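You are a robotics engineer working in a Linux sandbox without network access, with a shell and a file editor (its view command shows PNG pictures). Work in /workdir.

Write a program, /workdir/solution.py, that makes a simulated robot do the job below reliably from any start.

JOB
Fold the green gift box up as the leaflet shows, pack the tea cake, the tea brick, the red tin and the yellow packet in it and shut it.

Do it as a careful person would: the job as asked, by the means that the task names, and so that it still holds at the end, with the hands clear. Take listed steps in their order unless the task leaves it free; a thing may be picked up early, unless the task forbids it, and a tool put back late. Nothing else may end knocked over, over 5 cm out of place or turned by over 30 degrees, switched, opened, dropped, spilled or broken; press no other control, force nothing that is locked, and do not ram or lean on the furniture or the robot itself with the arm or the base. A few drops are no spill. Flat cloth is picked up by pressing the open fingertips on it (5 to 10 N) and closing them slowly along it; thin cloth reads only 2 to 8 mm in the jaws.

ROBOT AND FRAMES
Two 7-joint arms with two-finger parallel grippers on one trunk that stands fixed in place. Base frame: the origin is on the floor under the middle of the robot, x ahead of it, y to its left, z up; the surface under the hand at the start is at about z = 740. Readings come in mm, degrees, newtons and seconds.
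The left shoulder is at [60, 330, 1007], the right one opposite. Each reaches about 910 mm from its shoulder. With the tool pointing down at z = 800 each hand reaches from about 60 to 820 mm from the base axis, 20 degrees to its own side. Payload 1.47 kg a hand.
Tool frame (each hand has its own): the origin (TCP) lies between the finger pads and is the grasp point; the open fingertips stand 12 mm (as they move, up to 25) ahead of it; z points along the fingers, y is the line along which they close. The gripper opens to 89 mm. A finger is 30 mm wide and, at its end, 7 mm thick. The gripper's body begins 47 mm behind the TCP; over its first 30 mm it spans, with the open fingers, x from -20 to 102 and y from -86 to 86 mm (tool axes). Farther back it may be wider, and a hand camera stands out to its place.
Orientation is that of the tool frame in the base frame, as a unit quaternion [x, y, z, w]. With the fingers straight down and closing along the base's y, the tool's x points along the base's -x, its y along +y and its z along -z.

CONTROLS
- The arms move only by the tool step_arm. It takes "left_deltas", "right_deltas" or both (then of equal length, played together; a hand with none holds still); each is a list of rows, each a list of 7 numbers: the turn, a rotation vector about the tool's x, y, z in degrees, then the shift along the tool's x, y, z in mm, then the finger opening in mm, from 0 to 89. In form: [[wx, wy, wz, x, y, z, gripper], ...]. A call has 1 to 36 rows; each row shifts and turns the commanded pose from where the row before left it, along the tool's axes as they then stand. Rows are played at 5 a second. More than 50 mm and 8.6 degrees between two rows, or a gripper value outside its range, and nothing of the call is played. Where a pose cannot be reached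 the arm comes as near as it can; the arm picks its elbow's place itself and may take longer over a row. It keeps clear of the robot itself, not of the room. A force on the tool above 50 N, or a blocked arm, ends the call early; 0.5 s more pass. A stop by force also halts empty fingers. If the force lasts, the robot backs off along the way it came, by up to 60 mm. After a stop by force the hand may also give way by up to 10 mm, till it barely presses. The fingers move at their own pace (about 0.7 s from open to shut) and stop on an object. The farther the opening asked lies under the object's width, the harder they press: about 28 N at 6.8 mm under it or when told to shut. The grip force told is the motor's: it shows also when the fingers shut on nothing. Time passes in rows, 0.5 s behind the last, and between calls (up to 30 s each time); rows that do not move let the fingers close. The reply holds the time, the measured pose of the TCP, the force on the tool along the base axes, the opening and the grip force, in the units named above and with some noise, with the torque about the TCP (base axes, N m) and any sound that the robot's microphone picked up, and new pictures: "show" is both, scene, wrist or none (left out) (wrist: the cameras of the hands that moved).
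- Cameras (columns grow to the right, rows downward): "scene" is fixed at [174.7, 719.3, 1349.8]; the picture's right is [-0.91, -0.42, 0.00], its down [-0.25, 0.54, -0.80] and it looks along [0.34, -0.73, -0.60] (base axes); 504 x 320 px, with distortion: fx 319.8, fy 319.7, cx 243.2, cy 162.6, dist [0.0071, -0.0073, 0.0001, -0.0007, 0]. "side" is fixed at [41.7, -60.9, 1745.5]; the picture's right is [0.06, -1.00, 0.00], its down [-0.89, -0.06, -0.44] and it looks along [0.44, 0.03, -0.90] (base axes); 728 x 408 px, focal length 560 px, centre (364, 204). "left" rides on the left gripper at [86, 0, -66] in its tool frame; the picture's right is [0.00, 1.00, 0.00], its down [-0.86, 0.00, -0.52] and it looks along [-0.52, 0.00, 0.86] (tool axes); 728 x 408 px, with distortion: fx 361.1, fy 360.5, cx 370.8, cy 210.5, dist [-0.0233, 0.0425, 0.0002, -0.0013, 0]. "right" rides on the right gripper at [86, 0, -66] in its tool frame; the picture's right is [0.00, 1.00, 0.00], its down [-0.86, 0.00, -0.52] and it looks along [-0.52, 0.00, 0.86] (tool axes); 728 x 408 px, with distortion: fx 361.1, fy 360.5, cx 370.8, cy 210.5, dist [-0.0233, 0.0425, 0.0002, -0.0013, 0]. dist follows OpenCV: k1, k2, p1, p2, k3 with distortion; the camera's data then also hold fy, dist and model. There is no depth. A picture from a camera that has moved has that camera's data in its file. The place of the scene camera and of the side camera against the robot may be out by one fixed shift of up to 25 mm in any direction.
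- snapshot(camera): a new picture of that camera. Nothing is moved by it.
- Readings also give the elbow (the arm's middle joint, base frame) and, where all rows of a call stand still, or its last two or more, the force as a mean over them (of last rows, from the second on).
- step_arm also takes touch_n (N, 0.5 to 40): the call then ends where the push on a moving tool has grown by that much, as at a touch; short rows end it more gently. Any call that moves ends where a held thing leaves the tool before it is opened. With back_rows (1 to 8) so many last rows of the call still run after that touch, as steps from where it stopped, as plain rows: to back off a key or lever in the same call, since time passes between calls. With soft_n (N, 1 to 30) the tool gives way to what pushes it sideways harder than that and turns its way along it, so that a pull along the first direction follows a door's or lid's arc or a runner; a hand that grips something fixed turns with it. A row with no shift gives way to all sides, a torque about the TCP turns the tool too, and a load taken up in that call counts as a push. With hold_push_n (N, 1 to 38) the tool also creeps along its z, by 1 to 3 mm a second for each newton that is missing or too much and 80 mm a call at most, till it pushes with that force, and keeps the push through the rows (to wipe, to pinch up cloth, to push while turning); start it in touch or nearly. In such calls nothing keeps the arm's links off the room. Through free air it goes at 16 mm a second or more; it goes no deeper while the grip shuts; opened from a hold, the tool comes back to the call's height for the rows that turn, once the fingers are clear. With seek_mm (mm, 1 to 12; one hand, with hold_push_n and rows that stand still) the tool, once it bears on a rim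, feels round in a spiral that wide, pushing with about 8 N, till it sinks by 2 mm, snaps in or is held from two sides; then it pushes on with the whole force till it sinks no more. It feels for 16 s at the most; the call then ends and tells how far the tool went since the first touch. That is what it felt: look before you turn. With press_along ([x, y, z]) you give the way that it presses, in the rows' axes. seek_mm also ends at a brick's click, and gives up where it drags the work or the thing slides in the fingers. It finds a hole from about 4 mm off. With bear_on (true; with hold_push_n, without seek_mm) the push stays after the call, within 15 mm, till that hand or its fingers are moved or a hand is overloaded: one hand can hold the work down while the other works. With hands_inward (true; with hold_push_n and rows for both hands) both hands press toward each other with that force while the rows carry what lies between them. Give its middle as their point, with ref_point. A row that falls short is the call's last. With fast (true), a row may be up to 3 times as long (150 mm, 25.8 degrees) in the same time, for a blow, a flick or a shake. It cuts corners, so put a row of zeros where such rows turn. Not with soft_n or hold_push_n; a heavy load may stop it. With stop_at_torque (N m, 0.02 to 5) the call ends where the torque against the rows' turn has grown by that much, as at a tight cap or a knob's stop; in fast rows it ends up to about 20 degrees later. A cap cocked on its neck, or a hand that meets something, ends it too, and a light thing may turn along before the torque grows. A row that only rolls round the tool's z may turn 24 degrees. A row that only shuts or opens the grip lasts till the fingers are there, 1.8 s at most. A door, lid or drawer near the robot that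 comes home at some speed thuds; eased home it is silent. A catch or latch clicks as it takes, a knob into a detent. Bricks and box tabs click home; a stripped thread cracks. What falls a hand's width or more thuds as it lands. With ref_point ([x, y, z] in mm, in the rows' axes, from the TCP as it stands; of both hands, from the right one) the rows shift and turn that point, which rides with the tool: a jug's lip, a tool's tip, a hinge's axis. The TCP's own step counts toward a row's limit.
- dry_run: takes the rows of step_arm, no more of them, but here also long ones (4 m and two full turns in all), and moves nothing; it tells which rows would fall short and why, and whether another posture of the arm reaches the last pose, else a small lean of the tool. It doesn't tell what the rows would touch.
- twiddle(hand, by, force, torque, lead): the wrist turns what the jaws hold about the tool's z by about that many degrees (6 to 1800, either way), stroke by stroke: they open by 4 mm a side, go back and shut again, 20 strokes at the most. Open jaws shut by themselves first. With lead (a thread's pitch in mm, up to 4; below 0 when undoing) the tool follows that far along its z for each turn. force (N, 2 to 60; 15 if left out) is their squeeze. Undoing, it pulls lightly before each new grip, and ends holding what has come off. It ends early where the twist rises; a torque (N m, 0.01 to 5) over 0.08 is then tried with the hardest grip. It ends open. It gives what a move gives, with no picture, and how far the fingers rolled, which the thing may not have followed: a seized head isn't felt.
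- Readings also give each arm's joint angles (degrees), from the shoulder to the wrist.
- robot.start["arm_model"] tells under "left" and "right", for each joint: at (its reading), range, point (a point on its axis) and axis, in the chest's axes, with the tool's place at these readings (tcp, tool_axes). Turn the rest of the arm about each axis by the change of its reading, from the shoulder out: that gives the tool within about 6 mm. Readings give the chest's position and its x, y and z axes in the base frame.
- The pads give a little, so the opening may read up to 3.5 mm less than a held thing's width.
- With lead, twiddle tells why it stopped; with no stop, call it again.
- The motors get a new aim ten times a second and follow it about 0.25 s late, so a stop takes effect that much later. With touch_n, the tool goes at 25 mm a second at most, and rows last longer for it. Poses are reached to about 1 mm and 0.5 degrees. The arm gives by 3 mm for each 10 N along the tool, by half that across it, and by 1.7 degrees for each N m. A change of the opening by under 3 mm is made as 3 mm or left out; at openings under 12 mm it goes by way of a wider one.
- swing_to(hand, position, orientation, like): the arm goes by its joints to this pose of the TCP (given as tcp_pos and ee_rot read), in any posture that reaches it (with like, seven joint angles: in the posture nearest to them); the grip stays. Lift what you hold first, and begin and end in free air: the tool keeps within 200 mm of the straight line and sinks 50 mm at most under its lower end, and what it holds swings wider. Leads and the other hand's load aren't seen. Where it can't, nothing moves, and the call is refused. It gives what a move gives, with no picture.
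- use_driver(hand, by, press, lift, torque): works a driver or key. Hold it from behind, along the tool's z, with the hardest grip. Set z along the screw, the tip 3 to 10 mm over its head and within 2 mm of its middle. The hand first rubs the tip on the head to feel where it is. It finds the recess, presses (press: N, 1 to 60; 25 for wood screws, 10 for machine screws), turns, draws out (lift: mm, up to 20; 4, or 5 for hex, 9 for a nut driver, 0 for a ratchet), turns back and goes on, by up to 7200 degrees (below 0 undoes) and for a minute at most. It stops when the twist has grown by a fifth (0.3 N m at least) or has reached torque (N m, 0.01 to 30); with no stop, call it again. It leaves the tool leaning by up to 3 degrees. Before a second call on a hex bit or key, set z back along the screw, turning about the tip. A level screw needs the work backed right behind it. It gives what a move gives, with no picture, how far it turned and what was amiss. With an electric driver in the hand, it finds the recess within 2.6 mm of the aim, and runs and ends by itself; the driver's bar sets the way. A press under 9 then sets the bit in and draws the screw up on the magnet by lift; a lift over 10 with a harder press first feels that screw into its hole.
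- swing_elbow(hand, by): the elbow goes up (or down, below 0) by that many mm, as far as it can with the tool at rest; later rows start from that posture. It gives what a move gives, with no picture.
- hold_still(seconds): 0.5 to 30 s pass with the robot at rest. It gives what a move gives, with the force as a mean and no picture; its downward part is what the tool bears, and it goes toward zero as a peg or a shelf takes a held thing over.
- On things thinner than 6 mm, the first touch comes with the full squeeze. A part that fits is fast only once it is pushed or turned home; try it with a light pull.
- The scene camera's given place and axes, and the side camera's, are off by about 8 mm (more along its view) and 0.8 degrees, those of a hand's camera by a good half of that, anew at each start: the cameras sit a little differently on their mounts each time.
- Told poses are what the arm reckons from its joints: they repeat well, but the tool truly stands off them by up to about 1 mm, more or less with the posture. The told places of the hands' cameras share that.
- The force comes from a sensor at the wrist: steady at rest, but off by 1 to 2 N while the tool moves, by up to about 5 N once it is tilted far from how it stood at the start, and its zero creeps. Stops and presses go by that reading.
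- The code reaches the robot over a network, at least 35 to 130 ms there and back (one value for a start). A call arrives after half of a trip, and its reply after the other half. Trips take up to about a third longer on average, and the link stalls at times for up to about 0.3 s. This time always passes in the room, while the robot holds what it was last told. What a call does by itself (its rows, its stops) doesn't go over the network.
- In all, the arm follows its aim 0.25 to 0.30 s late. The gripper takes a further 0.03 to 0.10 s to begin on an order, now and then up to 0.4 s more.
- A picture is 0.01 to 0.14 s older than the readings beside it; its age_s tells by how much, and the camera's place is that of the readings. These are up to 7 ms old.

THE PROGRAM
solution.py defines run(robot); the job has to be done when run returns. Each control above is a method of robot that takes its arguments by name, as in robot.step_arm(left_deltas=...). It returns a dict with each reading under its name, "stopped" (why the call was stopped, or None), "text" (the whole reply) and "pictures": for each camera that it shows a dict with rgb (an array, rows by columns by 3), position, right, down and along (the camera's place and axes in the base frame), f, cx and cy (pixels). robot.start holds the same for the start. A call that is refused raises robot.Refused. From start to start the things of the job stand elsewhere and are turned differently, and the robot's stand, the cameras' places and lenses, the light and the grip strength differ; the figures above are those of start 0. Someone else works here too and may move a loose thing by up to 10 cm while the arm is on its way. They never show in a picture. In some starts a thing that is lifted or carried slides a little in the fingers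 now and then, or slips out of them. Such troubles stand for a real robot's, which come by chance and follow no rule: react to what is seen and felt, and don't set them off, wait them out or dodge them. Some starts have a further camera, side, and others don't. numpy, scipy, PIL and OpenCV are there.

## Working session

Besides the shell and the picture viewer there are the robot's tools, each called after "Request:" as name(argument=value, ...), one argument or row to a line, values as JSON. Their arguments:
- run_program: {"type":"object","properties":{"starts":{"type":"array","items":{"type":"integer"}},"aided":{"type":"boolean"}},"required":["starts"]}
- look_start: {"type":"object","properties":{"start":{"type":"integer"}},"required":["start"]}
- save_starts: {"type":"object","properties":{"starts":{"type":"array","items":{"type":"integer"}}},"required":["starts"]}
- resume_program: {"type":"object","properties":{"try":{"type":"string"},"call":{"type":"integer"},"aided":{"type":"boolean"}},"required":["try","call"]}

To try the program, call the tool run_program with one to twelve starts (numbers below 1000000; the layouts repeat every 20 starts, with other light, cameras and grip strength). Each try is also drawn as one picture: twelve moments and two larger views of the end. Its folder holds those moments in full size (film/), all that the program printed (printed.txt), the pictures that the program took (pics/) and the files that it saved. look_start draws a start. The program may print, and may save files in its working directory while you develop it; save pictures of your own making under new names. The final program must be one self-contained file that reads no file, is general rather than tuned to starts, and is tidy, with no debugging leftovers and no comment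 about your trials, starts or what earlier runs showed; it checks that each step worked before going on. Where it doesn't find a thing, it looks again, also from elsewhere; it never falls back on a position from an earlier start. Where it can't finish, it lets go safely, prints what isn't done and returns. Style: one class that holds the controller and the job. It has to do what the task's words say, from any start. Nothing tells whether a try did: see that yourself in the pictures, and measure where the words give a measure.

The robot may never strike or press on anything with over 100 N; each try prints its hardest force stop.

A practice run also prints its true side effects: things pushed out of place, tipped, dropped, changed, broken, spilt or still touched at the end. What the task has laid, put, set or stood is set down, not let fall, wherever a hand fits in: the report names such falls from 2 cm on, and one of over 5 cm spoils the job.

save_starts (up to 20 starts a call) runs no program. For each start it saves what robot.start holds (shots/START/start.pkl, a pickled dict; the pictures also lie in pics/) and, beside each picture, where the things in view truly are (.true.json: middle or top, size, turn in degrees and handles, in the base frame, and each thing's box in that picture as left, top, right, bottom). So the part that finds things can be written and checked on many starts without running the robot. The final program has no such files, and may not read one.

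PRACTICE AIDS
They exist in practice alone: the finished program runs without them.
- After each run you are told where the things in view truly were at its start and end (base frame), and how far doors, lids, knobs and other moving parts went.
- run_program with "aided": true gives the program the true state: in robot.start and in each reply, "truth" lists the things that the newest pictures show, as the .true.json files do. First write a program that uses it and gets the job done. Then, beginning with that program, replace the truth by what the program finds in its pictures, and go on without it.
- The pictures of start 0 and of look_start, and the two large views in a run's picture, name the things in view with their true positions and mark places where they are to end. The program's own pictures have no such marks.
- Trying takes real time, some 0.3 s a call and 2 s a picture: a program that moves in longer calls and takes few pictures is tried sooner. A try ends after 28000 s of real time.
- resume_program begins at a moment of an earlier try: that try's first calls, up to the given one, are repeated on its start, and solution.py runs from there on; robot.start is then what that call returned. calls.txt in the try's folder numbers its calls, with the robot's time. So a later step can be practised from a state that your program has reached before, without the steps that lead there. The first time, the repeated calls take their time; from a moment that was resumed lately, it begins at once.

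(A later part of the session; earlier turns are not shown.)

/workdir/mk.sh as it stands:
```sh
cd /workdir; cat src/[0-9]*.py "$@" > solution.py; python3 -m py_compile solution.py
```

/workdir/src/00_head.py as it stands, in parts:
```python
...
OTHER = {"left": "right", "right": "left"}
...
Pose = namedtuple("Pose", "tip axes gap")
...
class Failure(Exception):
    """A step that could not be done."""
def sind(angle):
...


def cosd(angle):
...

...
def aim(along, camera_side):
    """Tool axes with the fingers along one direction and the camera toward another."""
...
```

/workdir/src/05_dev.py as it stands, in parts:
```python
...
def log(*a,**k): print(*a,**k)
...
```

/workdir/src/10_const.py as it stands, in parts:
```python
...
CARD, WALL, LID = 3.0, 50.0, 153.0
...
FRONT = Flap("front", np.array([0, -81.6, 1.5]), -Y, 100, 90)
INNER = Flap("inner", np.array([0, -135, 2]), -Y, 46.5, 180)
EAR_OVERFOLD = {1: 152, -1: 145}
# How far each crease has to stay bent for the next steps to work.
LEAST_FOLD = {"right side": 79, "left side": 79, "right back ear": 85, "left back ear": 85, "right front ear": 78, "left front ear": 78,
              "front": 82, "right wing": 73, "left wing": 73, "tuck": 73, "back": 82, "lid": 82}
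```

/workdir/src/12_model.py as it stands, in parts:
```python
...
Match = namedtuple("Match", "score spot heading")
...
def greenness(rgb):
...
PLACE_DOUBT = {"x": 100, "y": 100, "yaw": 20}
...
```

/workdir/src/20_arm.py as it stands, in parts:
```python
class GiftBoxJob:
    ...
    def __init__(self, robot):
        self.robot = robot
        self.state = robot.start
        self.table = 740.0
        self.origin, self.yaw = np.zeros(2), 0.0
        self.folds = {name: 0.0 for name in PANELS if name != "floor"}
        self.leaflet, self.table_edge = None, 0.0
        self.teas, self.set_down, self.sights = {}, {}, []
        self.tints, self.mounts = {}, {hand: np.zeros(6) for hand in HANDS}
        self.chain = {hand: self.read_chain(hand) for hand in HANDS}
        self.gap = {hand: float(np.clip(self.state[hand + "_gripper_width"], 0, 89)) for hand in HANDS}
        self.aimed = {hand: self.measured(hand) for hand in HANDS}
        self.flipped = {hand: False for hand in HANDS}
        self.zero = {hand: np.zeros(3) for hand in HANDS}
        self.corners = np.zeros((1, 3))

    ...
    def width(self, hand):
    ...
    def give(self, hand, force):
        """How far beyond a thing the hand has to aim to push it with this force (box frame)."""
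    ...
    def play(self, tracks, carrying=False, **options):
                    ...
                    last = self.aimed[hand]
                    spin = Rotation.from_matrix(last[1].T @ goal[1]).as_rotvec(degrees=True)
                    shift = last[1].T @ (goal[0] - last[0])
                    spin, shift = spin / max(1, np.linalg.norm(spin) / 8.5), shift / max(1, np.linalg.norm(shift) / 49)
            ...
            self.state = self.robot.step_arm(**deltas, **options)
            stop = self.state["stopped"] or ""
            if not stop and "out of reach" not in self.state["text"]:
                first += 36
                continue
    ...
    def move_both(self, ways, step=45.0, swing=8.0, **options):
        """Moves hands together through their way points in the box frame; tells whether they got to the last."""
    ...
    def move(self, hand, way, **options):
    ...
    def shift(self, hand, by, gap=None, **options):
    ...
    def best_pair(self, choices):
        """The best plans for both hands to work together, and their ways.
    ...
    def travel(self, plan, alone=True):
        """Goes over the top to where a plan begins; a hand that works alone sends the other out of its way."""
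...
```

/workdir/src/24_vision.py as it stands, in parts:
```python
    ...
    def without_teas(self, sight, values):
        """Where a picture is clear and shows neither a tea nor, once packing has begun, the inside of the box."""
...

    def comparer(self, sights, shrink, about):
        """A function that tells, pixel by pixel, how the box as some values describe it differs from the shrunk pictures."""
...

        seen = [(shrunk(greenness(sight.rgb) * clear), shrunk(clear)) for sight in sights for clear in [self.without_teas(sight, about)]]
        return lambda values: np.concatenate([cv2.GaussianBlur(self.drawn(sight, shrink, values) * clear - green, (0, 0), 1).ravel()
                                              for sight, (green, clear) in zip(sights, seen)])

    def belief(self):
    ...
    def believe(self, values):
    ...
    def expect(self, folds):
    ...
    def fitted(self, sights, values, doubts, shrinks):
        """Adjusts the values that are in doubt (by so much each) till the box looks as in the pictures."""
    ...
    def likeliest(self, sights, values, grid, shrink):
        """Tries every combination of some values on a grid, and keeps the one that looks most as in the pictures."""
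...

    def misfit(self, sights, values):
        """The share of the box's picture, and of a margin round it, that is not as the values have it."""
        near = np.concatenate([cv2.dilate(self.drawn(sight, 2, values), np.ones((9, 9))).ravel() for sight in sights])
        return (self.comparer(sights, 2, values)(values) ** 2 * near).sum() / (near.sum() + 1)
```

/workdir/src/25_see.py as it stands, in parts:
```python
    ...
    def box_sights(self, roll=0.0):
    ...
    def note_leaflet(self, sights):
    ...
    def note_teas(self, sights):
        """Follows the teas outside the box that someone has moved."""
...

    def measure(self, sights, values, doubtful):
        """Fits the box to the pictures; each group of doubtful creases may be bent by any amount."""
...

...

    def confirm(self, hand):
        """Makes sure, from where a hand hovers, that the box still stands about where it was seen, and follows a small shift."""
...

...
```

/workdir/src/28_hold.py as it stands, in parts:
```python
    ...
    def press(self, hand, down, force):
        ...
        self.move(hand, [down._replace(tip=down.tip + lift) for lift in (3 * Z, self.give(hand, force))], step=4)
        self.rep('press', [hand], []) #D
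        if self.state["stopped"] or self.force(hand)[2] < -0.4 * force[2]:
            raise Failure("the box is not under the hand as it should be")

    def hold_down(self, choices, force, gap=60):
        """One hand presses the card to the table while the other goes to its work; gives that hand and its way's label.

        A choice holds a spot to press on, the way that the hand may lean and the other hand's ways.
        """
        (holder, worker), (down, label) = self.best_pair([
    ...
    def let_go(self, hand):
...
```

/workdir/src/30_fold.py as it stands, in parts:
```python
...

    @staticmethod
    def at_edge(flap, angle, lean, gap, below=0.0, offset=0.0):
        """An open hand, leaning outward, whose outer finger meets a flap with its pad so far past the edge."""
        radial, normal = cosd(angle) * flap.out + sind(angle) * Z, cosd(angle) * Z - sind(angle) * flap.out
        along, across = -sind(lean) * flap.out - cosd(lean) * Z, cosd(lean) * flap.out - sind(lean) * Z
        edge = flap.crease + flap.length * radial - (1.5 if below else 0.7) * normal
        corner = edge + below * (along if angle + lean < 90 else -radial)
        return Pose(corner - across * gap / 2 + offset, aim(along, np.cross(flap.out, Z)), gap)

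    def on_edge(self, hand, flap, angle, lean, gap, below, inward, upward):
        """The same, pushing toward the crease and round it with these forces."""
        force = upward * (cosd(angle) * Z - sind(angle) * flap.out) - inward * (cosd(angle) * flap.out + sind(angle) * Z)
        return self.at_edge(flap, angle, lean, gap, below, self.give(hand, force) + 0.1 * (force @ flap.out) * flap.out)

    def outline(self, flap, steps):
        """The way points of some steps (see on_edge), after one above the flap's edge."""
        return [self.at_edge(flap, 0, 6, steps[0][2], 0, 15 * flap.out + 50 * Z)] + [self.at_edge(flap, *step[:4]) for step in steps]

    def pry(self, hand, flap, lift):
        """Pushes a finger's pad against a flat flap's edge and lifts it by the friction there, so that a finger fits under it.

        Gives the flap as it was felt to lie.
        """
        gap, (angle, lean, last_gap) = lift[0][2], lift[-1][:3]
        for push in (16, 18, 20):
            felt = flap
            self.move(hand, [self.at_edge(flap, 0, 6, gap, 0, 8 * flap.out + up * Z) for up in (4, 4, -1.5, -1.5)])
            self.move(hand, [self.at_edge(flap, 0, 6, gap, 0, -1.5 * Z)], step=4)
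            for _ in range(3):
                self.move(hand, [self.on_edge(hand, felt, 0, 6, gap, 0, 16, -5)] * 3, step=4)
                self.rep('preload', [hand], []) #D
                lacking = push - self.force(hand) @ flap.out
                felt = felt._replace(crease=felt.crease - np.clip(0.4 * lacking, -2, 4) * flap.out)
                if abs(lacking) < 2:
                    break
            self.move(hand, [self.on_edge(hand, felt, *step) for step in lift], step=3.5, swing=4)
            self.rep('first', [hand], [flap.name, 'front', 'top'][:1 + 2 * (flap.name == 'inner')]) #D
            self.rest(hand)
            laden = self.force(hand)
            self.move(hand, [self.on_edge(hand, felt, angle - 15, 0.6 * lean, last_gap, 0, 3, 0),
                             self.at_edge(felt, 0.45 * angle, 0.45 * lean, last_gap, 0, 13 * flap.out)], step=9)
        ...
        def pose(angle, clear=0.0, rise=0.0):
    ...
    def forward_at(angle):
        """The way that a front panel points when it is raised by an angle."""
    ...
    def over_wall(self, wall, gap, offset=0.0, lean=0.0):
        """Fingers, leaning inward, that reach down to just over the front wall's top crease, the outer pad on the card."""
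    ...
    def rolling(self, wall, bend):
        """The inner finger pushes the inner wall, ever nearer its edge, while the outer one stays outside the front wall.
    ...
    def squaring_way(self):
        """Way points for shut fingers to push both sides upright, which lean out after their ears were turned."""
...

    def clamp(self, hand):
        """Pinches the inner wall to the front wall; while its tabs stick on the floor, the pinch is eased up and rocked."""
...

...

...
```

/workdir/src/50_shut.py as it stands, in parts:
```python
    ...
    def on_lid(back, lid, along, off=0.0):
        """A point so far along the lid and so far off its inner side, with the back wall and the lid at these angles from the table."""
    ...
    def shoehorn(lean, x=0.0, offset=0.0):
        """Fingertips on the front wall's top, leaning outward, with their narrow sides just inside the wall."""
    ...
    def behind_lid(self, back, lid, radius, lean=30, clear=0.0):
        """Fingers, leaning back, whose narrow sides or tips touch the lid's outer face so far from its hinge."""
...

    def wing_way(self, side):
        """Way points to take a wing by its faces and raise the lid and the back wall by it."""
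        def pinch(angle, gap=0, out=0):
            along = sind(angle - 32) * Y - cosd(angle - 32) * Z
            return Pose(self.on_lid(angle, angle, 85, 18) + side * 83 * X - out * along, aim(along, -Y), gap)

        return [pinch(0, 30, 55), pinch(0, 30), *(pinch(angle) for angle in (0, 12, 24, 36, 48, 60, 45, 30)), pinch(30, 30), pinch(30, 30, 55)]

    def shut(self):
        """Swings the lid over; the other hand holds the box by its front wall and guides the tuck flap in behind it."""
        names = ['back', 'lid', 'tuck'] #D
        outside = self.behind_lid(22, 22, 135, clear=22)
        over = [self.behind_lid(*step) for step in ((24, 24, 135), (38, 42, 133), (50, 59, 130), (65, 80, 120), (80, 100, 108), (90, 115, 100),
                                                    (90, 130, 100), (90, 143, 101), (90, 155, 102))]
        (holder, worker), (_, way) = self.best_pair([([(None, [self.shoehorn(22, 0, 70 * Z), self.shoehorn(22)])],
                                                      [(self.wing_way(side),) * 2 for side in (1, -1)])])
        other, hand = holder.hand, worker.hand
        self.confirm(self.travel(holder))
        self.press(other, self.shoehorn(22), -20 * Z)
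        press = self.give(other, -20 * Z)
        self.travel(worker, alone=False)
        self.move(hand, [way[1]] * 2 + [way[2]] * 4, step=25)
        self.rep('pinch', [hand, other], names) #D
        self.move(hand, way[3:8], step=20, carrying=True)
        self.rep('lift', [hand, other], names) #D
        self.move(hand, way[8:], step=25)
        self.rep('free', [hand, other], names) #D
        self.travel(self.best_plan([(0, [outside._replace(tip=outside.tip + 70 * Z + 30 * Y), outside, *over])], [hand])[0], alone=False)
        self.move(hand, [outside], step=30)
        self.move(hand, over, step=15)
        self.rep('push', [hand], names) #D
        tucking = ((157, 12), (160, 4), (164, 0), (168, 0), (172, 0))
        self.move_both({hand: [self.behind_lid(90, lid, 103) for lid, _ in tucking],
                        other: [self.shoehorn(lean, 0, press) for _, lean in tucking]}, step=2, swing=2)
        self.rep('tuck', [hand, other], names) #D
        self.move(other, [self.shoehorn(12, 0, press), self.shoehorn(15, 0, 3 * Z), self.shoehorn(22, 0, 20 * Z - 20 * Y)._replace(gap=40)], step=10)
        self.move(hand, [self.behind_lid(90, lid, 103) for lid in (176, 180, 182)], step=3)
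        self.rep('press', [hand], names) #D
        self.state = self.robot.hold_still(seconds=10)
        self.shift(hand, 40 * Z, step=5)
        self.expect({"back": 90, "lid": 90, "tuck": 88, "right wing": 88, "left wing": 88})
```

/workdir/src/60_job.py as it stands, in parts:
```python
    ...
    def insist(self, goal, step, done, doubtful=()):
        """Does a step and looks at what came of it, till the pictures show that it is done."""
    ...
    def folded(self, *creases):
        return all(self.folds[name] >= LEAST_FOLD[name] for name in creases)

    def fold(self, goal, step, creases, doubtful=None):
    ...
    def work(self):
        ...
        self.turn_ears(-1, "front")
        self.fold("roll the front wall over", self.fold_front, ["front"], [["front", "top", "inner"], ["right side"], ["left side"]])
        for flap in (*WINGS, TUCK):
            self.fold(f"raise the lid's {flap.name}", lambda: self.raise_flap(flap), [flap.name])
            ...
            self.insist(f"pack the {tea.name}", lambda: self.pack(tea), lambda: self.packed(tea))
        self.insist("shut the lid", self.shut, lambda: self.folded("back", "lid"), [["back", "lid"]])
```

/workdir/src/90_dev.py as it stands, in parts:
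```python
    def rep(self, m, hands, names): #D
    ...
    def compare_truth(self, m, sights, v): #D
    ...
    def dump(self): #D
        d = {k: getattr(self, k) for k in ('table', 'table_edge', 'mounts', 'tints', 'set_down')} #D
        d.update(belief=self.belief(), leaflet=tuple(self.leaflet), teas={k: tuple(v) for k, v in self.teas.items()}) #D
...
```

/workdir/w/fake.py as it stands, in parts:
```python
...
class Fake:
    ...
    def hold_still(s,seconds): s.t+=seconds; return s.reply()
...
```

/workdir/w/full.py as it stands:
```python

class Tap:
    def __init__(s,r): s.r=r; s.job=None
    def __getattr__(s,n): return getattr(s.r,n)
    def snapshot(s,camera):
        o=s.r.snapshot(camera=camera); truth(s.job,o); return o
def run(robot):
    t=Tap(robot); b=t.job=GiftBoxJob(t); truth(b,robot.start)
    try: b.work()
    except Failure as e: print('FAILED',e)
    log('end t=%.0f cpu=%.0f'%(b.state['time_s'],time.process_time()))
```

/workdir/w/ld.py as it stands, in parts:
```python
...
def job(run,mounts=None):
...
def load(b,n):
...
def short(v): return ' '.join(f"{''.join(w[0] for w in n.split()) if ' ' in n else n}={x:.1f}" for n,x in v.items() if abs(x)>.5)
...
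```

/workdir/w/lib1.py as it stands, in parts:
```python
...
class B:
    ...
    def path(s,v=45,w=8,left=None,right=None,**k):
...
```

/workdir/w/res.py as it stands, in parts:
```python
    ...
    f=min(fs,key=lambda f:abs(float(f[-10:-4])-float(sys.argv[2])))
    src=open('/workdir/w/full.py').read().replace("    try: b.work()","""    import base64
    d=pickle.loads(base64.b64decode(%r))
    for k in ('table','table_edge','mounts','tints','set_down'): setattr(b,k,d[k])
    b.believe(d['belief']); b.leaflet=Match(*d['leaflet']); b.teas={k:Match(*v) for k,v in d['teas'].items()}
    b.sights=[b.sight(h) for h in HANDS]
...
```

View /workdir/runs/055_start40/film.png

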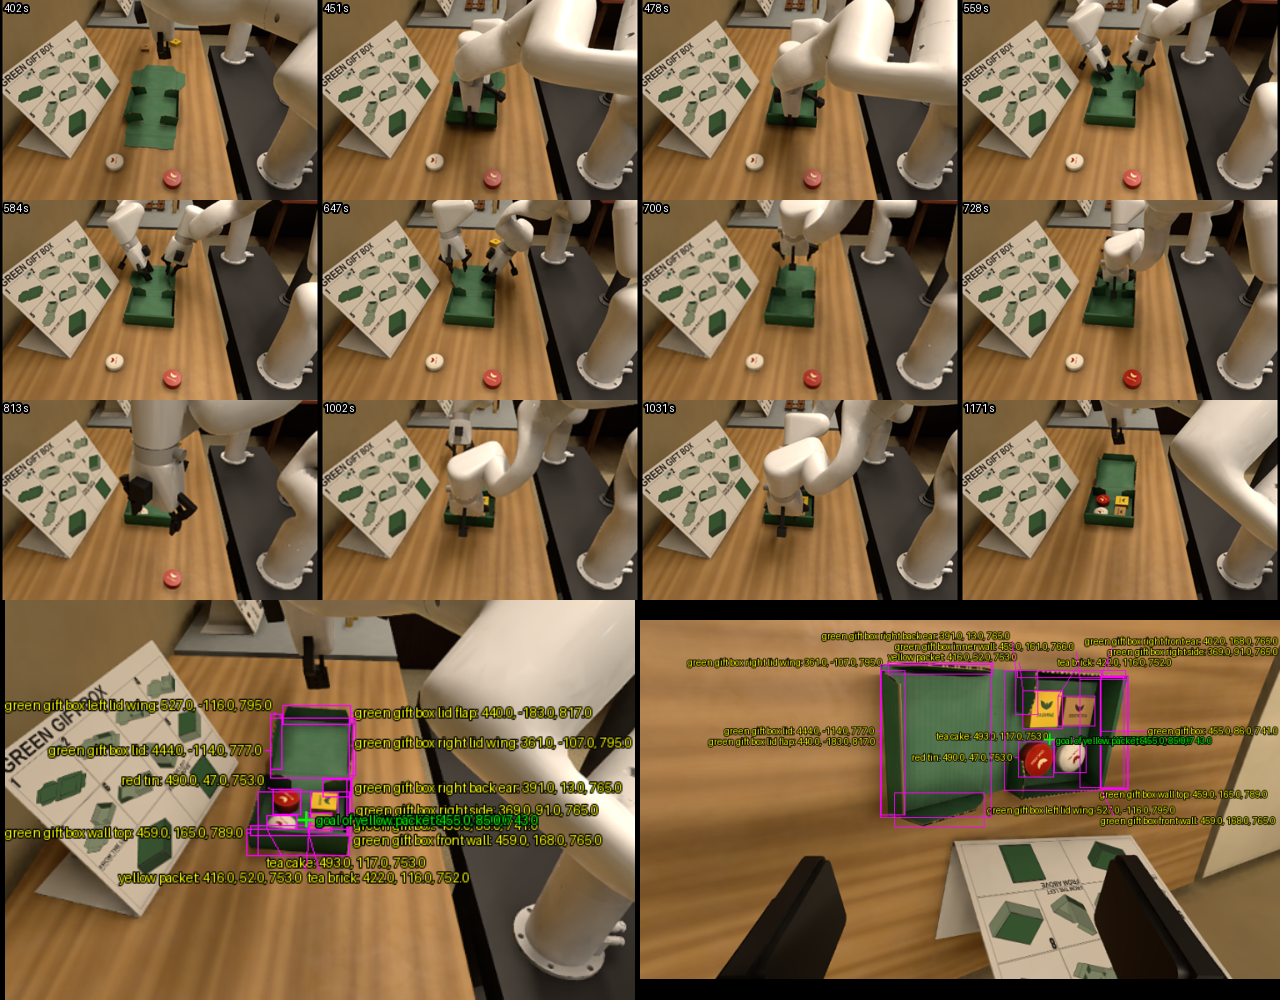

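```bash
cd /workdir; cat w/ld.py w/t3.py; cd w; python3 res.py 055; ls ../runs/055_start40/pics | grep -v json | grep -v scene | tr '\n' ' '
```

```text
import sys; sys.path.insert(0,'/workdir')
import solution as S, json, glob, pickle, re, ast, numpy as np, time
from PIL import Image
np.set_printoptions(precision=1,suppress=True,linewidth=220)
class R:
    def __init__(s,st): s.start=pickle.load(open(f'/workdir/shots/{st%20}/start.pkl','rb'))
    def snapshot(s,camera): return {'pictures':{camera:s.p}}
def job(run,mounts=None):
    d=glob.glob(f'/workdir/runs/{run}*')[0]; st=int(d.split('start')[1]); b=S.GiftBoxJob(R(st)); b.dir=d
    b.spheres=lambda *a:(np.zeros((1,0,3)),np.zeros(0))
    m=re.search(r'^survey (\S+) (\S+) .*(\{.*\})',open(d+'/printed.txt').read(),re.M)
    if m: b.table=float(m[1]); b.mounts=eval(m[3],{'array':np.array})
    else: b.table,b.mounts=mounts
    fs=[f for f in sorted(glob.glob(d+'/pics/*.png')) if '000_' not in f]
    for h in S.HANDS: load(b,int([f for f in fs if h in f][0].split('/')[-1].split('_')[0]))
    return b
def load(b,n):
    f=[f for f in glob.glob(b.dir+'/pics/%03d_*.png'%n) if 'left' in f or 'right' in f][0]
    p=json.load(open(f[:-4]+'.json')); p['rgb']=np.array(Image.open(f).convert('RGB')); b.robot.p=p
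    return b.sight(f.split('_')[-1][:-4])
def short(v): return ' '.join(f"{''.join(w[0] for w in n.split()) if ' ' in n else n}={x:.1f}" for n,x in v.items() if abs(x)>.5)
def things(st):
    T={}
    for f in sorted(glob.glob(f'/workdir/shots/{st%20}/pics/000_*.true.json')):
        for t in json.load(open(f))['things']: T[t['name']]=t
    return T
from ld import *
b=job('044')
b.expect({'x':445,'y':86,'yaw':177,'right side':83})
V=[load(b,n) for n in (111,112)]; t=time.time()
v=b.measure(V,b.belief(),[['right side'],['right front ear'],['right back ear']]); print(short(v),'%.4f'%b.misfit(V,v),time.time()-t); b.believe(v)
for n in (116,121):
    W=[load(b,n)]; v=b.fitted(W, b.belief(), {"x": 3, "y": 3, "yaw": 1}, (8, 4, 2)); print(short(v),'%.4f'%b.misfit(W,v))
b.expect({'left side':83})
V=[load(b,n) for n in (146,147)]; t=time.time()
v=b.measure(V,b.belief(),[['left side'],['left front ear'],['left back ear']]); print(short(v),'%.4f'%b.misfit(V,v),time.time()-t); b.believe(v)
for n in (150,156):
    W=[load(b,n)]; v=b.fitted(W, b.belief(), {"x": 3, "y": 3, "yaw": 1}, (8, 4, 2)); print(short(v),'%.4f'%b.misfit(W,v))
T=things(40); b.teas={tea.name:S.Match(1,np.array(T[tea.name]['centre'][:2]),T[tea.name]['yaw']) for tea in S.TEAS}
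b.leaflet=S.Match(1,np.array([654,120]),-12.); b.table_edge=198; b.state={'time_s':float([l.split()[1] for l in open(b.dir+'/calls.txt') if l.startswith('112 ')][0])}
b.state={'time_s':259.3}; b.dump()
0500.2 229 x=445 y=87 yaw=178 front=88 top=63 inner=27 rs=86 ls=91 rfe=90 lfe=90 rbe=95 lbe=91 {}
0610.7 288 x=455 y=88 yaw=177 front=88 top=59 inner=26 rs=88 ls=91 rfe=90 lfe=90 rbe=95 lbe=91 rw=88 {}
0684.5 329 x=455 y=87 yaw=177 front=88 top=57 inner=28 rs=85 ls=91 rfe=90 lfe=90 rbe=95 lbe=91 rw=88 lw=86 {}
0754.5 367 x=455 y=87 yaw=177 front=89 top=51 inner=28 tuck=88 rs=87 ls=91 rfe=90 lfe=90 rbe=96 lbe=91 rw=87 lw=86 {}
0793.1 385 x=456 y=86 yaw=177 front=87 top=52 inner=28 tuck=89 rs=84 ls=91 rfe=90 lfe=90 rbe=99 lbe=91 rw=87 lw=86 {'tea cake': True}
0845.0 406 x=456 y=86 yaw=177 front=87 top=52 inner=28 tuck=89 rs=83 ls=91 rfe=90 lfe=90 rbe=99 lbe=91 rw=88 lw=86 {'tea cake': True, 'tea brick': True}
0886.9 424 x=454 y=86 yaw=177 front=87 top=54 inner=25 tuck=89 rs=85 ls=91 rfe=90 lfe=90 rbe=101 lbe=91 rw=86 lw=87 {'tea cake': True, 'tea brick': True, 'red tin': True}
0919.6 440 x=455 y=86 yaw=177 front=87 top=49 inner=27 tuck=89 rs=88 ls=91 rfe=90 lfe=90 rbe=102 lbe=91 rw=85 lw=86 {'tea cake': True, 'tea brick': True, 'red tin': True, 'yellow packet': False}
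0977.2 470 x=455 y=85 yaw=177 front=87 top=48 inner=30 tuck=88 rs=85 ls=91 rfe=90 lfe=90 rbe=103 lbe=92 rw=85 lw=87 {'tea cake': True, 'tea brick': True, 'red tin': True, 'yellow packet': True}
1059.1 503 x=451 y=-83 yaw=180 front=81 top=55 inner=40 back=54 lid=132 tuck=88 rs=88 ls=97 rfe=94 lfe=91 rbe=103 lbe=92 rw=87 lw=88 {'tea cake': True, 'tea brick': True, 'red tin': True, 'yellow packet': True}
1099.5 517 x=449 y=-85 yaw=178 front=8 top=3 inner=-2 back=63 lid=130 tuck=115 rs=85 ls=111 rfe=2 lfe=105 rbe=14 lbe=9 rw=89 lw=36 {'tea cake': True, 'tea brick': True, 'red tin': True, 'yellow packet': True}
1147.7 527 x=449 y=-85 yaw=178 front=9 top=5 inner=-4 back=65 lid=124 tuck=115 rs=87 ls=110 lfe=105 rbe=15 lbe=9 rw=89 lw=40 {'tea cake': True, 'tea brick': True, 'red tin': True, 'yellow packet': True}
1170.8 536 x=449 y=-86 yaw=178 front=9 top=5 inner=-5 back=63 lid=130 tuck=115 rs=87 ls=110 lfe=106 rbe=17 lbe=9 rw=89 lw=39 {'tea cake': True, 'tea brick': True, 'red tin': True, 'yellow packet': True}
214_right.png 215_left.png 216_right.png 219_right.png 224_left.png 267_left.png 268_right.png 272_right.png 277_left.png 327_left.png 328_right.png 333_left.png 338_right.png 369_left.png 370_right.png 374_left.png 379_right.png 408_left.png 409_right.png 413_left.png 427_left.png 428_right.png 432_right.png 449_left.png 450_right.png 454_left.png 468_left.png 469_right.png 473_right.png 485_left.png 486_right.png 489_left.png 490_right.png 495_left.png 496_right.png 499_right.png 516_left.png 517_right.png 520_left.png 550_left.png 551_right.png 555_left.png 565_left.png 566_right.png 569_left.png 576_left.png 577_right.png 580_left.png 585_left.png 586_right.png 
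```

```bash
cd /workdir; python3 - <<'E'
def edit(p,*pairs):
    s=open(p).read()
    for a,b in pairs:
        if isinstance(a,tuple): a=s[s.index(a[0]):s.index(a[1]) if a[1] else None]
        assert a in s,a
        s=s.replace(a,b)
    open(p,'w').write(s)
open('w/ed.py','w').write('''def edit(p,*pairs):
    p='/workdir/src/'+p; s=open(p).read()
    for a,b in pairs:
        if isinstance(a,tuple): i=s.index(a[0]); a=s[i:s.index(a[1],i) if a[1] else None]
        assert s.count(a)==1,(s.count(a),a)
        s=s.replace(a,b)
    open(p,'w').write(s)
''')
edit('src/10_const.py',("# How far each crease has to stay","""# The creases that stay fixed once the front wall's tabs are home.
LOCKED = {"front": 90, "top": 87, "inner": 93, "right side": 90, "left side": 90, "right front ear": 90, "left front ear": 90}
# How far each crease has to stay"""),('"tuck": 73, "back": 82, "lid": 82}','"tuck": 73, "back": 82, "lid": 82}'))
edit('src/20_arm.py',("        self.leaflet, self.table_edge = None, 0.0\n","        self.locked, self.clicks = {}, 0\n        self.leaflet, self.table_edge = None, 0.0\n"),
("""            stop = self.state["stopped"] or ""
""","""            self.clicks += sum(line.count("click") for line in self.state["text"].splitlines() if line.startswith("heard"))
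            stop = self.state["stopped"] or ""
"""))
edit('src/28_hold.py',("""        self.rep('press', [hand], []) #D
        if self.state["stopped"] or self.force(hand)[2] < -0.4 * force[2]:
            raise Failure("the box is not under the hand as it should be")
""","""        if self.state["stopped"] or self.force(hand)[2] < -0.4 * force[2]:
            self.rep('no press', [hand], []) #D
            raise Failure("the box is not under the hand as it should be")
        lacking = force + self.force(hand)
        if np.linalg.norm(lacking) > 4:
            self.shift(hand, self.give(hand, lacking), step=2)
        self.rep('press', [hand], []) #D
"""))
edit('src/24_vision.py',(('    def misfit(self',None),'''    def misfit(self, sights, values):
        """The share of the box's picture, with the green that adjoins it and a margin, that is not as the values have it."""
        near = []
        for sight in sights:
            drawn = self.drawn(sight, 2, values) > 0.5
            _, patches = cv2.connectedComponents((drawn | (self.shrunk(greenness(sight.rgb) * sight.clear, 2) > 0.8)).astype(np.uint8))
            near.append(cv2.dilate(np.isin(patches, patches[drawn]).astype(np.float32), np.ones((9, 9))).ravel())
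        return (self.comparer(sights, 2, values)(values) ** 2 * np.concatenate(near)).sum() / (np.sum(near) + 1)
'''),
(('    def comparer(self','        return lambda values'),'''    @staticmethod
    def shrunk(image, shrink):
        rows, columns = np.array(image.shape) // shrink
        return cv2.resize(image[:rows * shrink, :columns * shrink], (int(columns), int(rows)), interpolation=cv2.INTER_AREA)

    def comparer(self, sights, shrink, about):
        """A function that tells, pixel by pixel, how the box as some values describe it differs from the shrunk pictures."""
        seen = [(self.shrunk(greenness(sight.rgb) * clear, shrink), self.shrunk(clear, shrink))
                for sight in sights for clear in [self.without_teas(sight, about)]]
'''))
edit('src/25_see.py',(('    def measure(self','    def confirm('),'''    @staticmethod
    def any_angles(creases):
        return dict.fromkeys(creases, range(-45 if creases[0].endswith("ear") else 0, 121, 5 * len(creases)))

    def measure(self, sights, values, doubtful):
        """Fits the box to the pictures; each group of doubtful creases may be bent by any amount."""
        values = self.fitted(sights, values, PLACE_DOUBT, (8, 4))
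        for _ in range(2):
            for group in doubtful:
                values = self.likeliest(sights, values, self.any_angles(group), 2 if len(group) == 1 else 4)
            values = self.fitted(sights, values, {**PLACE_DOUBT, **{name: 10 for group in doubtful for name in group}}, (4, 2))
        return self.fitted(sights, values, {**PLACE_DOUBT, **{name: 3 for name in self.folds if values[name] and name not in self.locked}}, (1,))

    def recognised(self, sights, doubtful):
        """The values that fit the pictures best; the search widens till the box looks as in them."""
        before, found = self.belief(), []
        shapes = [self.any_angles(group) for group in doubtful]
        around = {name: before[name] + np.arange(-3, 4) * step for name, step in (("x", 35), ("y", 35), ("yaw", 12))}
        for grids, unsure in (([], []), (shapes, []), ([around], []), ([*shapes, around], [[name] for name in self.folds])):
            values = before
            for grid in grids:
                values = self.likeliest(sights, values, grid, 8)
            found.append(self.measure(sights, values, doubtful + unsure))
            if self.misfit(sights, found[-1]) < 0.012:
                break
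        log("searches", len(found)) if len(found) > 1 else 0 #D
        return min(found, key=lambda values: self.misfit(sights, values))

    def look(self, *doubtful):
        """Measures where the box stands, how far its creases are bent and where the teas in sight are."""
        for roll in (0, 50, -40):
            sights = self.box_sights(roll)
            values = self.recognised(sights, [group for group in doubtful if group[0] not in self.locked])
            self.compare_truth("look", sights, values) #D
            if self.misfit(sights, values) < 0.05:
                self.believe(values)
                self.note_leaflet(sights)
                self.note_teas(sights)
                self.sights = sights
                self.dump() #D
                return
        raise Failure("the box can't be made out")

'''))
edit('src/90_dev.py',("'tints', 'set_down')","'tints', 'set_down', 'locked')"))
edit('w/res.py',("    b.believe(d['belief']);","    b.locked=d.get('locked',dict(LOCKED) if d['belief']['front']>80 else {}); d['belief'].update(b.locked)\n    b.believe(d['belief']);"))
E
sed -n '/def squaring_way/,$p' src/30_fold.py | head -30 >/dev/null
python3 - <<'E'
import sys; sys.path.insert(0,'/workdir/w')
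from ed import edit
edit('30_fold.py',(('    def clamp(self',None),'''    def creasing_ways(self, wall, bend):
        """Way points to get the fingers round the front wall's top, to pinch the card over it and to fold the wall down from there."""
        if wall + bend < 50:
            upright = 80
            enter = [self.at_edge(FRONT._replace(length=chord), angle, 12, 40, 11) for angle, chord in
                     ((9, 108), (9, 97), (14, 94), (22, 92), (35, 90), (55, 89), (75, 89))] + [self.over_wall(58, 46, up * Z) for up in (30, 0)]
        else:
            upright = np.clip(100 - bend, 20, 80)
            outside = (self.corners[:, 1].min() - 12 - FRONT.crease[1] + 47.1 * cosd(upright)) * Y
            enter = [self.over_wall(upright, 70, outside + up * Z) for up in (80, 0)]
        pinch = [self.over_wall(upright, gap) for gap in (46, 46, 34, 24, 14, 0, 0, 0)]
        if upright < 80:
            pinch += [self.over_wall(angle, 0) for angle in np.linspace(upright, 80, 4)] + [self.over_wall(80, gap) for gap in (16, 16, 0, 0, 0)]
        crease = [self.over_wall(angle, 0, -inward * self.forward_at(angle), lean) for angle, lean, inward in
                  ((89, 0, 0), (89, 0, 0), (70, 0, 0), (55, 0, 1), (40, 3, 2), (25, 8, 3), (10, 18, 3), *[(10, 20, 3)] * 4, (28, 18, 0), (45, 16, 0))]
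        return enter + pinch, crease

    def rolling_ways(self):
        """Way points to get behind the creased front wall, to push it up and to roll the inner wall down."""
        push = [self.rolling(*angles) for angles in np.linspace((45, 60), (88, 80), 5)]
        behind = ([self.over_wall(45, 56, up * Z - 14 * Y, 6) for up in (0, 0, 65)]
                  + [push[0]._replace(tip=push[0].tip - 25 * Y + up * Z) for up in (45, -5)])
        return behind, push, [self.rolling(90, angle) for angle in (90, 104, 116, 128, 140, 150)]

    @staticmethod
    def astride(gap, offset=0.0):
        """Fingers down at the foot of the upright front wall, the outer one on its outer face."""
        return Pose(np.array([0, -83.1 + max(gap, 10) / 2, 4.5]) + offset, aim(-Z, -X), gap)

    def roll_front(self):
        """Raises the front wall and rolls the inner wall down over the ears; gives the hand, which is then astride the two.

        The inner wall only gets over the ears if the wall's top crease gives first, so that one is broken in beforehand.
        """
        wall, bend = self.folds["front"], self.folds["top"] + self.folds["inner"]
        lift = [(angle, lean, 56, 0, push, 2 * (angle > 0)) for angle, lean, push in
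                ((0, 3.7, 18), (6, -1, 20), (14, -1, 22), (25, 4, 22), (35, 9, 20), (45, 15, 20), (56, 22, 20))]
        square, pried = self.squaring_way(), self.outline(INNER, lift) if wall + bend < 50 else []
        (pinch, crease), (behind, push, roll) = self.creasing_ways(wall, bend), self.rolling_ways()
        hand = self.hold_floor(square + pried + pinch + crease + behind + push + roll)
        names = ['front', 'top', 'inner', 'right side', 'left side', 'right front ear', 'left front ear'] #D
        self.move(hand, square + (pried or pinch)[:1], step=25)
        self.rep('square', [hand], names) #D
        if 2 * wall + bend < 14:
            self.pry(hand, INNER, lift)
        self.move(hand, pinch, step=8)
        self.rep('pinch', [hand], names) #D
        self.move(hand, crease, step=5)
        self.move(hand, behind, step=20)
        self.rep('behind', [hand], names) #D
        self.move(hand, push, step=10)
        self.rep('up', [hand], names) #D
        if not self.move(hand, roll, step=4, touch_n=12):
            self.rep('jam', [hand], names) #D
            raise Failure("the inner wall catches on the ears")
        self.rep('roll', [hand], names) #D
        return hand

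    def hold_floor(self, way):
        return self.hold_down([(np.array([0, 45, CARD]), Y, [(None, way)])], -9 * Y - 36 * Z, 30)[0]

    def clamp(self, hand):
        """Pinches the inner wall to the front wall; while its tabs stick on the floor, the pinch is eased up and rocked."""
        self.shift(OTHER[hand], self.give(OTHER[hand], 15 * Y), step=2)
        self.move(hand, [self.astride(gap) for gap in (26, 26, 20, 20, 14, 14, 0, 0, 0, 0)])
        for _ in range(4):
            self.rep('clamp', [hand], ['front', 'top', 'inner']) #D
            if self.width(hand) < 11:
                return
            self.move(hand, [self.astride(0, offset) for offset in (10 * Z, 10 * Z - 5 * Y, -5 * Y, 0, 0, 0)], step=2)
        raise Failure("the inner wall sticks on the floor")

    def fold_front(self):
        """Folds the inner wall down against the front wall, then presses on their top till both tabs have clicked home."""
        self.locked, self.clicks = {}, 0
        if self.folds["front"] < 78:
            hand = self.roll_front()
        else:
            way = [self.astride(56, up * Z - 4 * Y) for up in (80, 6)]
            hand = self.hold_floor(way)
            self.move(hand, way, step=15)
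        self.clamp(hand)
        self.move(hand, [self.astride(30, up * Z - 10 * Y) for up in (3, 3, 60)], step=25)
        for x, force in ((0, 25), (48, 35), (-48, 35)):
            if self.clicks < 2:
                self.move(hand, [self.astride(0, x * X + 60 * Z)] * 4)
                self.press(hand, self.astride(0, x * X + 45.5 * Z), -force * Z)
                self.move(hand, [self.astride(0, x * X + 60 * Z)], step=10)
        self.rep('home %d' % self.clicks, [hand], ['front', 'top', 'inner']) #D
        self.let_go(OTHER[hand])
        self.locked = LOCKED
        self.expect(LOCKED)
'''))
edit('50_shut.py',(('    def wing_way(',None),'''    def wing_way(self, side):
        """Way points to take a wing by its faces and raise the lid and the back wall by it."""
        def pinch(angle, gap=0, out=0):
            along = sind(angle - 32) * Y - cosd(angle - 32) * Z
            return Pose(self.on_lid(angle, angle, 85, 18) + side * 83 * X - out * along, aim(along, -Y), gap)

        return [pinch(0, 30, 55), pinch(0, 30), *(pinch(angle) for angle in (0, 12, 24, 36, 48, 60, 45, 30)), pinch(30, 30), pinch(30, 30, 55)]

    def hold_front(self, ways):
        """One hand presses on the front wall's top while the other goes to one of some ways; gives that hand and its way."""
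        (holder, worker), (_, way) = self.best_pair([([(None, [self.shoehorn(22, 0, 70 * Z), self.shoehorn(22)])], [(way, way) for way in ways])])
        self.confirm(self.travel(holder))
        self.press(holder.hand, self.shoehorn(22), -20 * Z)
        self.confirm(self.travel(worker, alone=False))
        return worker.hand, way

    def lid_slope(self):
        return self.folds["back"] + self.folds["lid"]

    def lift_lid(self):
        """Bends the back wall up so far that the lid stays off the table."""
        names = ['back', 'lid', 'tuck'] #D
        hand, way = self.hold_front([self.wing_way(side) for side in (1, -1)])
        self.move(hand, [way[1]] * 2 + [way[2]] * 4, step=25)
        self.rep('pinch', [hand, OTHER[hand]], names) #D
        self.move(hand, way[3:8], step=20, carrying=True)
        self.rep('lift', [hand, OTHER[hand]], names) #D
        self.state = self.robot.hold_still(seconds=4)
        self.move(hand, way[8:], step=25)
        self.let_go(OTHER[hand])
        self.expect({"back": 20})

    def shut(self):
        """Swings the lid over; the other hand holds the box by its front wall and guides the tuck flap in behind it."""
        names = ['back', 'lid', 'tuck'] #D
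        back, slope = self.folds["back"], self.lid_slope()
        steps = [(38, 42, 130), (50, 59, 130), (65, 80, 120), (80, 100, 108), (90, 115, 100), (90, 130, 100), (90, 143, 101), (90, 155, 102)]
        radius = np.interp(slope, [25, 59, 100], [125, 130, 105])
        outside = self.behind_lid(back, slope, radius, clear=24)
        over = [self.behind_lid(back, slope, radius)] + [self.behind_lid(*step) for step in steps if step[1] > slope + 5]
        hand, _ = self.hold_front([[outside._replace(tip=outside.tip + 70 * Z + 30 * Y), outside, *over]])
        other, press = OTHER[hand], self.pose(OTHER[hand]).tip - self.shoehorn(22).tip
        self.move(hand, [outside], step=30)
        self.move(hand, over, step=15)
        self.rep('push', [hand], names) #D
        tucking = ((157, 12), (160, 4), (164, 0), (168, 0), (172, 0))
        self.move_both({hand: [self.behind_lid(90, lid, 103) for lid, _ in tucking],
                        other: [self.shoehorn(lean, 0, press) for _, lean in tucking]}, step=2, swing=2)
        self.rep('tuck', [hand, other], names) #D
        self.move(other, [self.shoehorn(12, 0, press), self.shoehorn(15, 0, 3 * Z), self.shoehorn(22, 0, 20 * Z - 20 * Y)._replace(gap=40)], step=10)
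        self.move(hand, [self.behind_lid(90, lid, 103) for lid in (176, 180, 182)], step=3)
        self.rep('press', [hand], names) #D
        self.state = self.robot.hold_still(seconds=10)
        self.shift(hand, 40 * Z, step=5)
        self.expect({"back": 90, "lid": 90, "tuck": 88, "right wing": 88, "left wing": 88})
'''))
edit('60_job.py',('''        self.fold("roll the front wall over", self.fold_front, ["front"], [["front", "top", "inner"], ["right side"], ["left side"]])
''','''        self.fold("lock the front wall", self.fold_front, ["front"], [["front", "top", "inner"], ["right side"], ["left side"]])
'''),
('''        return all(self.folds[name] >= LEAST_FOLD[name] for name in creases)''','''        return all(self.folds[name] >= LEAST_FOLD[name] and (name != "front" or self.locked) for name in creases)'''),
('''        self.insist("shut the lid", self.shut''','''        self.insist("lift the lid", self.lift_lid, lambda: self.lid_slope() > 11, [["back", "lid"]])
        self.insist("shut the lid", self.shut'''))
E
sh mk.sh w/full.py; cat > w/t4.py <<'E'
from ld import *
d=pickle.load(open(glob.glob('/workdir/runs/055_start40/**/state_0977.2.pkl',recursive=True)[0],'rb'))
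b=job('055',(d['table'],d['mounts'])); b.tints=d['tints']; b.set_down=d['set_down']; b.teas={k:S.Match(*v) for k,v in d['teas'].items()}
b.locked=S.LOCKED; b.believe({**d['belief'],**S.LOCKED})
V=[load(b,n) for n in (516,517)]; t=time.time()
v=b.recognised(V,[]); print(short(v),'%.4f'%b.misfit(V,v),time.time()-t)
for e in ({"back": 90, "lid": 90},{'back':20,'lid':0}):
  b.expect(e)
  V=[load(b,n) for n in (550,551)]; t=time.time()
  v=b.recognised(V,[['back','lid']]); print(short(v),'%.4f'%b.misfit(V,v),time.time()-t)
E
cd w; python3 t4.py; grep -n "heard" -r ../runs/055_start40/printed.txt | head -3
```

```text
x=456.6 y=87.1 yaw=176.6 front=90.0 top=87.0 inner=93.0 tuck=88.5 rs=90.0 ls=90.0 rfe=90.0 lfe=90.0 rbe=102.8 lbe=91.5 rw=87.8 lw=87.1 0.0019 3.692246437072754
searches 2
x=458.5 y=86.5 yaw=177.0 front=90.0 top=87.0 inner=93.0 back=12.3 lid=1.6 tuck=88.7 rs=90.0 ls=90.0 rfe=90.0 lfe=90.0 rbe=102.6 lbe=91.5 rw=87.4 lw=86.6 0.0007 16.079824209213257
x=458.2 y=86.8 yaw=177.2 front=90.0 top=87.0 inner=93.0 back=9.1 lid=6.2 tuck=86.8 rs=90.0 ls=90.0 rfe=90.0 lfe=90.0 rbe=102.5 lbe=91.5 rw=86.3 lw=86.6 0.0008 7.3160080909729
102:  press l [  0.1 -85.6  49.2] F[ 1.4 -0.  19.4] g37.1 box 455 86 741 177 0 heard: click, click
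```

```bash
cd /workdir/w; cat > t5.py <<'E'
from ld import *
import cv2
d=pickle.load(open(glob.glob('/workdir/runs/055_start40/**/state_0977.2.pkl',recursive=True)[0],'rb'))
b=job('055',(d['table'],d['mounts'])); b.tints=d['tints']; b.set_down=d['set_down']; b.teas={k:S.Match(*v) for k,v in d['teas'].items()}
b.locked=S.LOCKED; b.believe({**d['belief'],**S.LOCKED,'back':16.5,'lid':-.5})
V=[load(b,n) for n in (550,551)]
v=b.recognised(V,[]); print(short(v),'%.4f'%b.misfit(V,v))
rows=[]
for s in V:
    dr=b.drawn(s,1,v); g=S.greenness(s.rgb); cl=b.without_teas(s,v)
    diff=np.dstack([np.clip(dr-g,0,1)*cl,0.25*cl*g,np.clip(g-dr,0,1)*cl])*255
    ys,xs=np.nonzero(dr>.5); sl=np.s_[max(ys.min()-15,0):ys.max()+15,max(xs.min()-15,0):xs.max()+15]
    r=np.hstack([np.clip(s.rgb[sl]*1.5,0,255),diff[sl]]).astype(np.uint8); rows.append(cv2.resize(r,(1500,int(1500*r.shape[0]/r.shape[1])),interpolation=cv2.INTER_CUBIC))
Image.fromarray(np.vstack(rows)).save('o.png')
E
python3 t5.py
```

```text
x=458.3 y=86.5 yaw=177.0 front=90.0 top=87.0 inner=93.0 back=13.7 lid=1.3 tuck=88.0 rs=90.0 ls=90.0 rfe=90.0 lfe=90.0 rbe=102.2 lbe=91.5 rw=87.1 lw=84.5 0.0009
```

View /workdir/w/o.png

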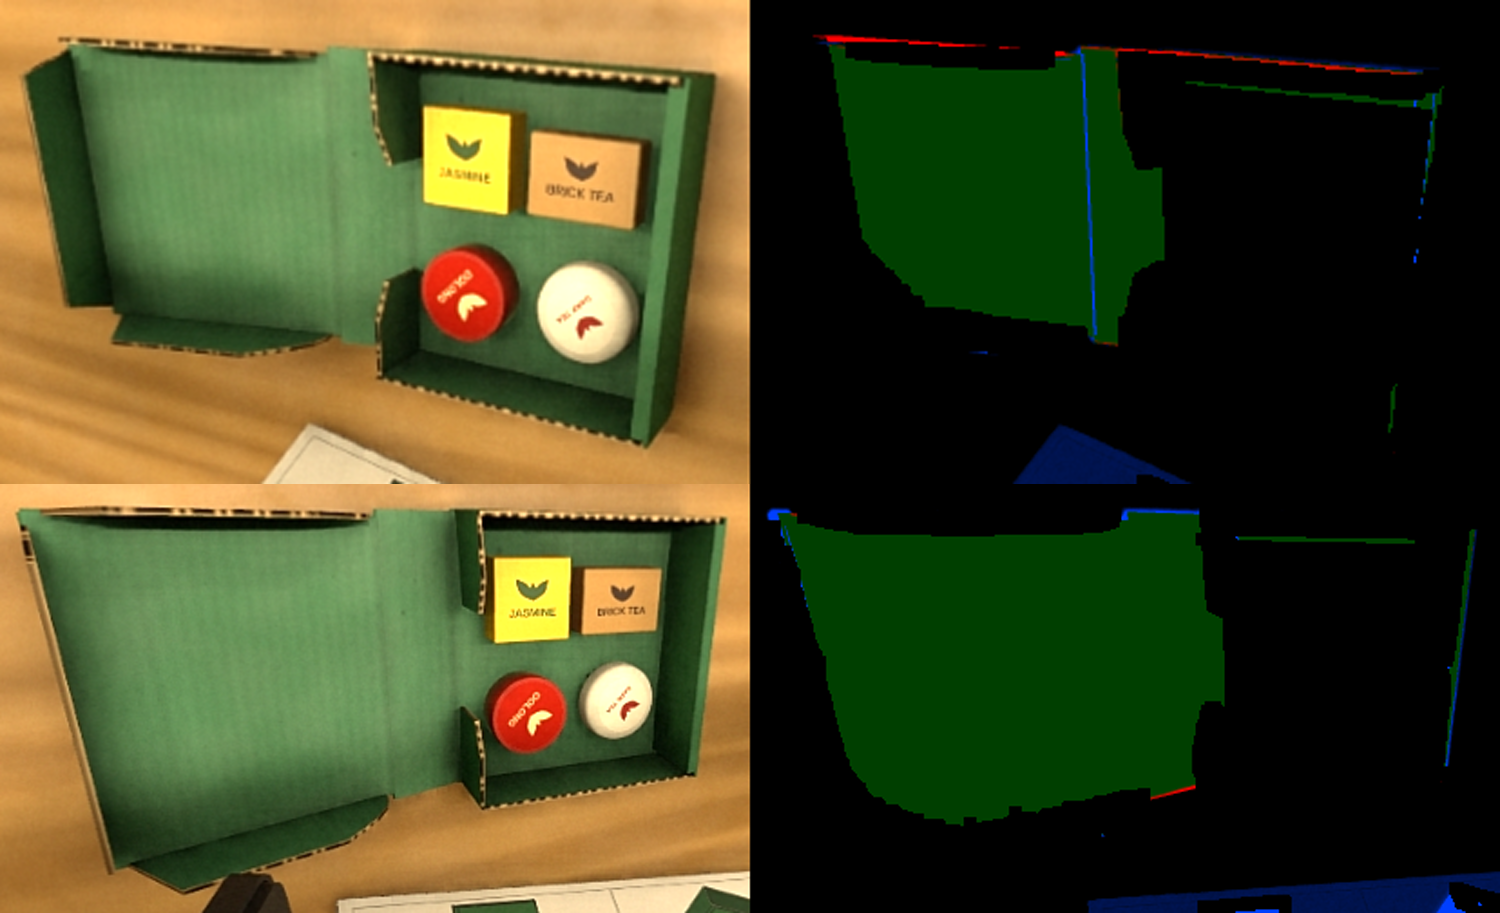

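```bash
cd /workdir/w; cat >> t5.py <<'E'
s=V[1]; print(s.rgb[100:260:20,200:420:30,1]); print(s.clear[100:260:20,200:420:30]); print(b.tints)
Image.fromarray(np.vstack([np.hstack([np.clip(s.rgb,0,255),np.dstack([b.without_teas(s,v)*255]*3)]) for s in V]).astype(np.uint8)).save('o.png')
E
python3 t5.py
```

```text
x=458.3 y=86.5 yaw=177.0 front=90.0 top=87.0 inner=93.0 back=13.7 lid=1.3 tuck=88.0 rs=90.0 ls=90.0 rfe=90.0 lfe=90.0 rbe=102.2 lbe=91.5 rw=87.1 lw=84.5 0.0009
[[ 98.2  98.2 108.5  97.2  41.1 169.2  31.8 100. ]
 [103.8 100.  104.7  97.2  35.5 173.   22.4 102.8]
 [ 98.2 102.8 100.   97.2  86.   73.9  80.4  74.8]
 [101.  101.  103.8 100.   94.4  42.1  66.4 174.8]
 [101.9 101.9 104.7  94.4  56.1  25.2  41.1 159.9]
 [ 93.5  89.8  89.8  78.5  24.3  31.8  55.2  44.9]
 [ 64.5  60.8  63.6  76.7  23.4  30.9  43.9  93.5]
 [ 45.8  37.4  43.   79.5  83.2 101.   99.1  87. ]]
[[1. 1. 1. 1. 0. 1. 0. 1.]
 [1. 1. 1. 1. 0. 1. 0. 1.]
 [1. 1. 1. 1. 1. 1. 1. 1.]
 [1. 1. 1. 1. 1. 1. 1. 1.]
 [1. 1. 1. 1. 0. 1. 0. 1.]
 [1. 1. 1. 1. 0. 1. 1. 0.]
 [1. 1. 1. 1. 0. 0. 0. 0.]
 [0. 0. 0. 1. 1. 1. 1. 1.]]
{'left': array([0.8, 0.9, 0.8], dtype=float32), 'right': array([0.9, 0.9, 0.9], dtype=float32)}
```

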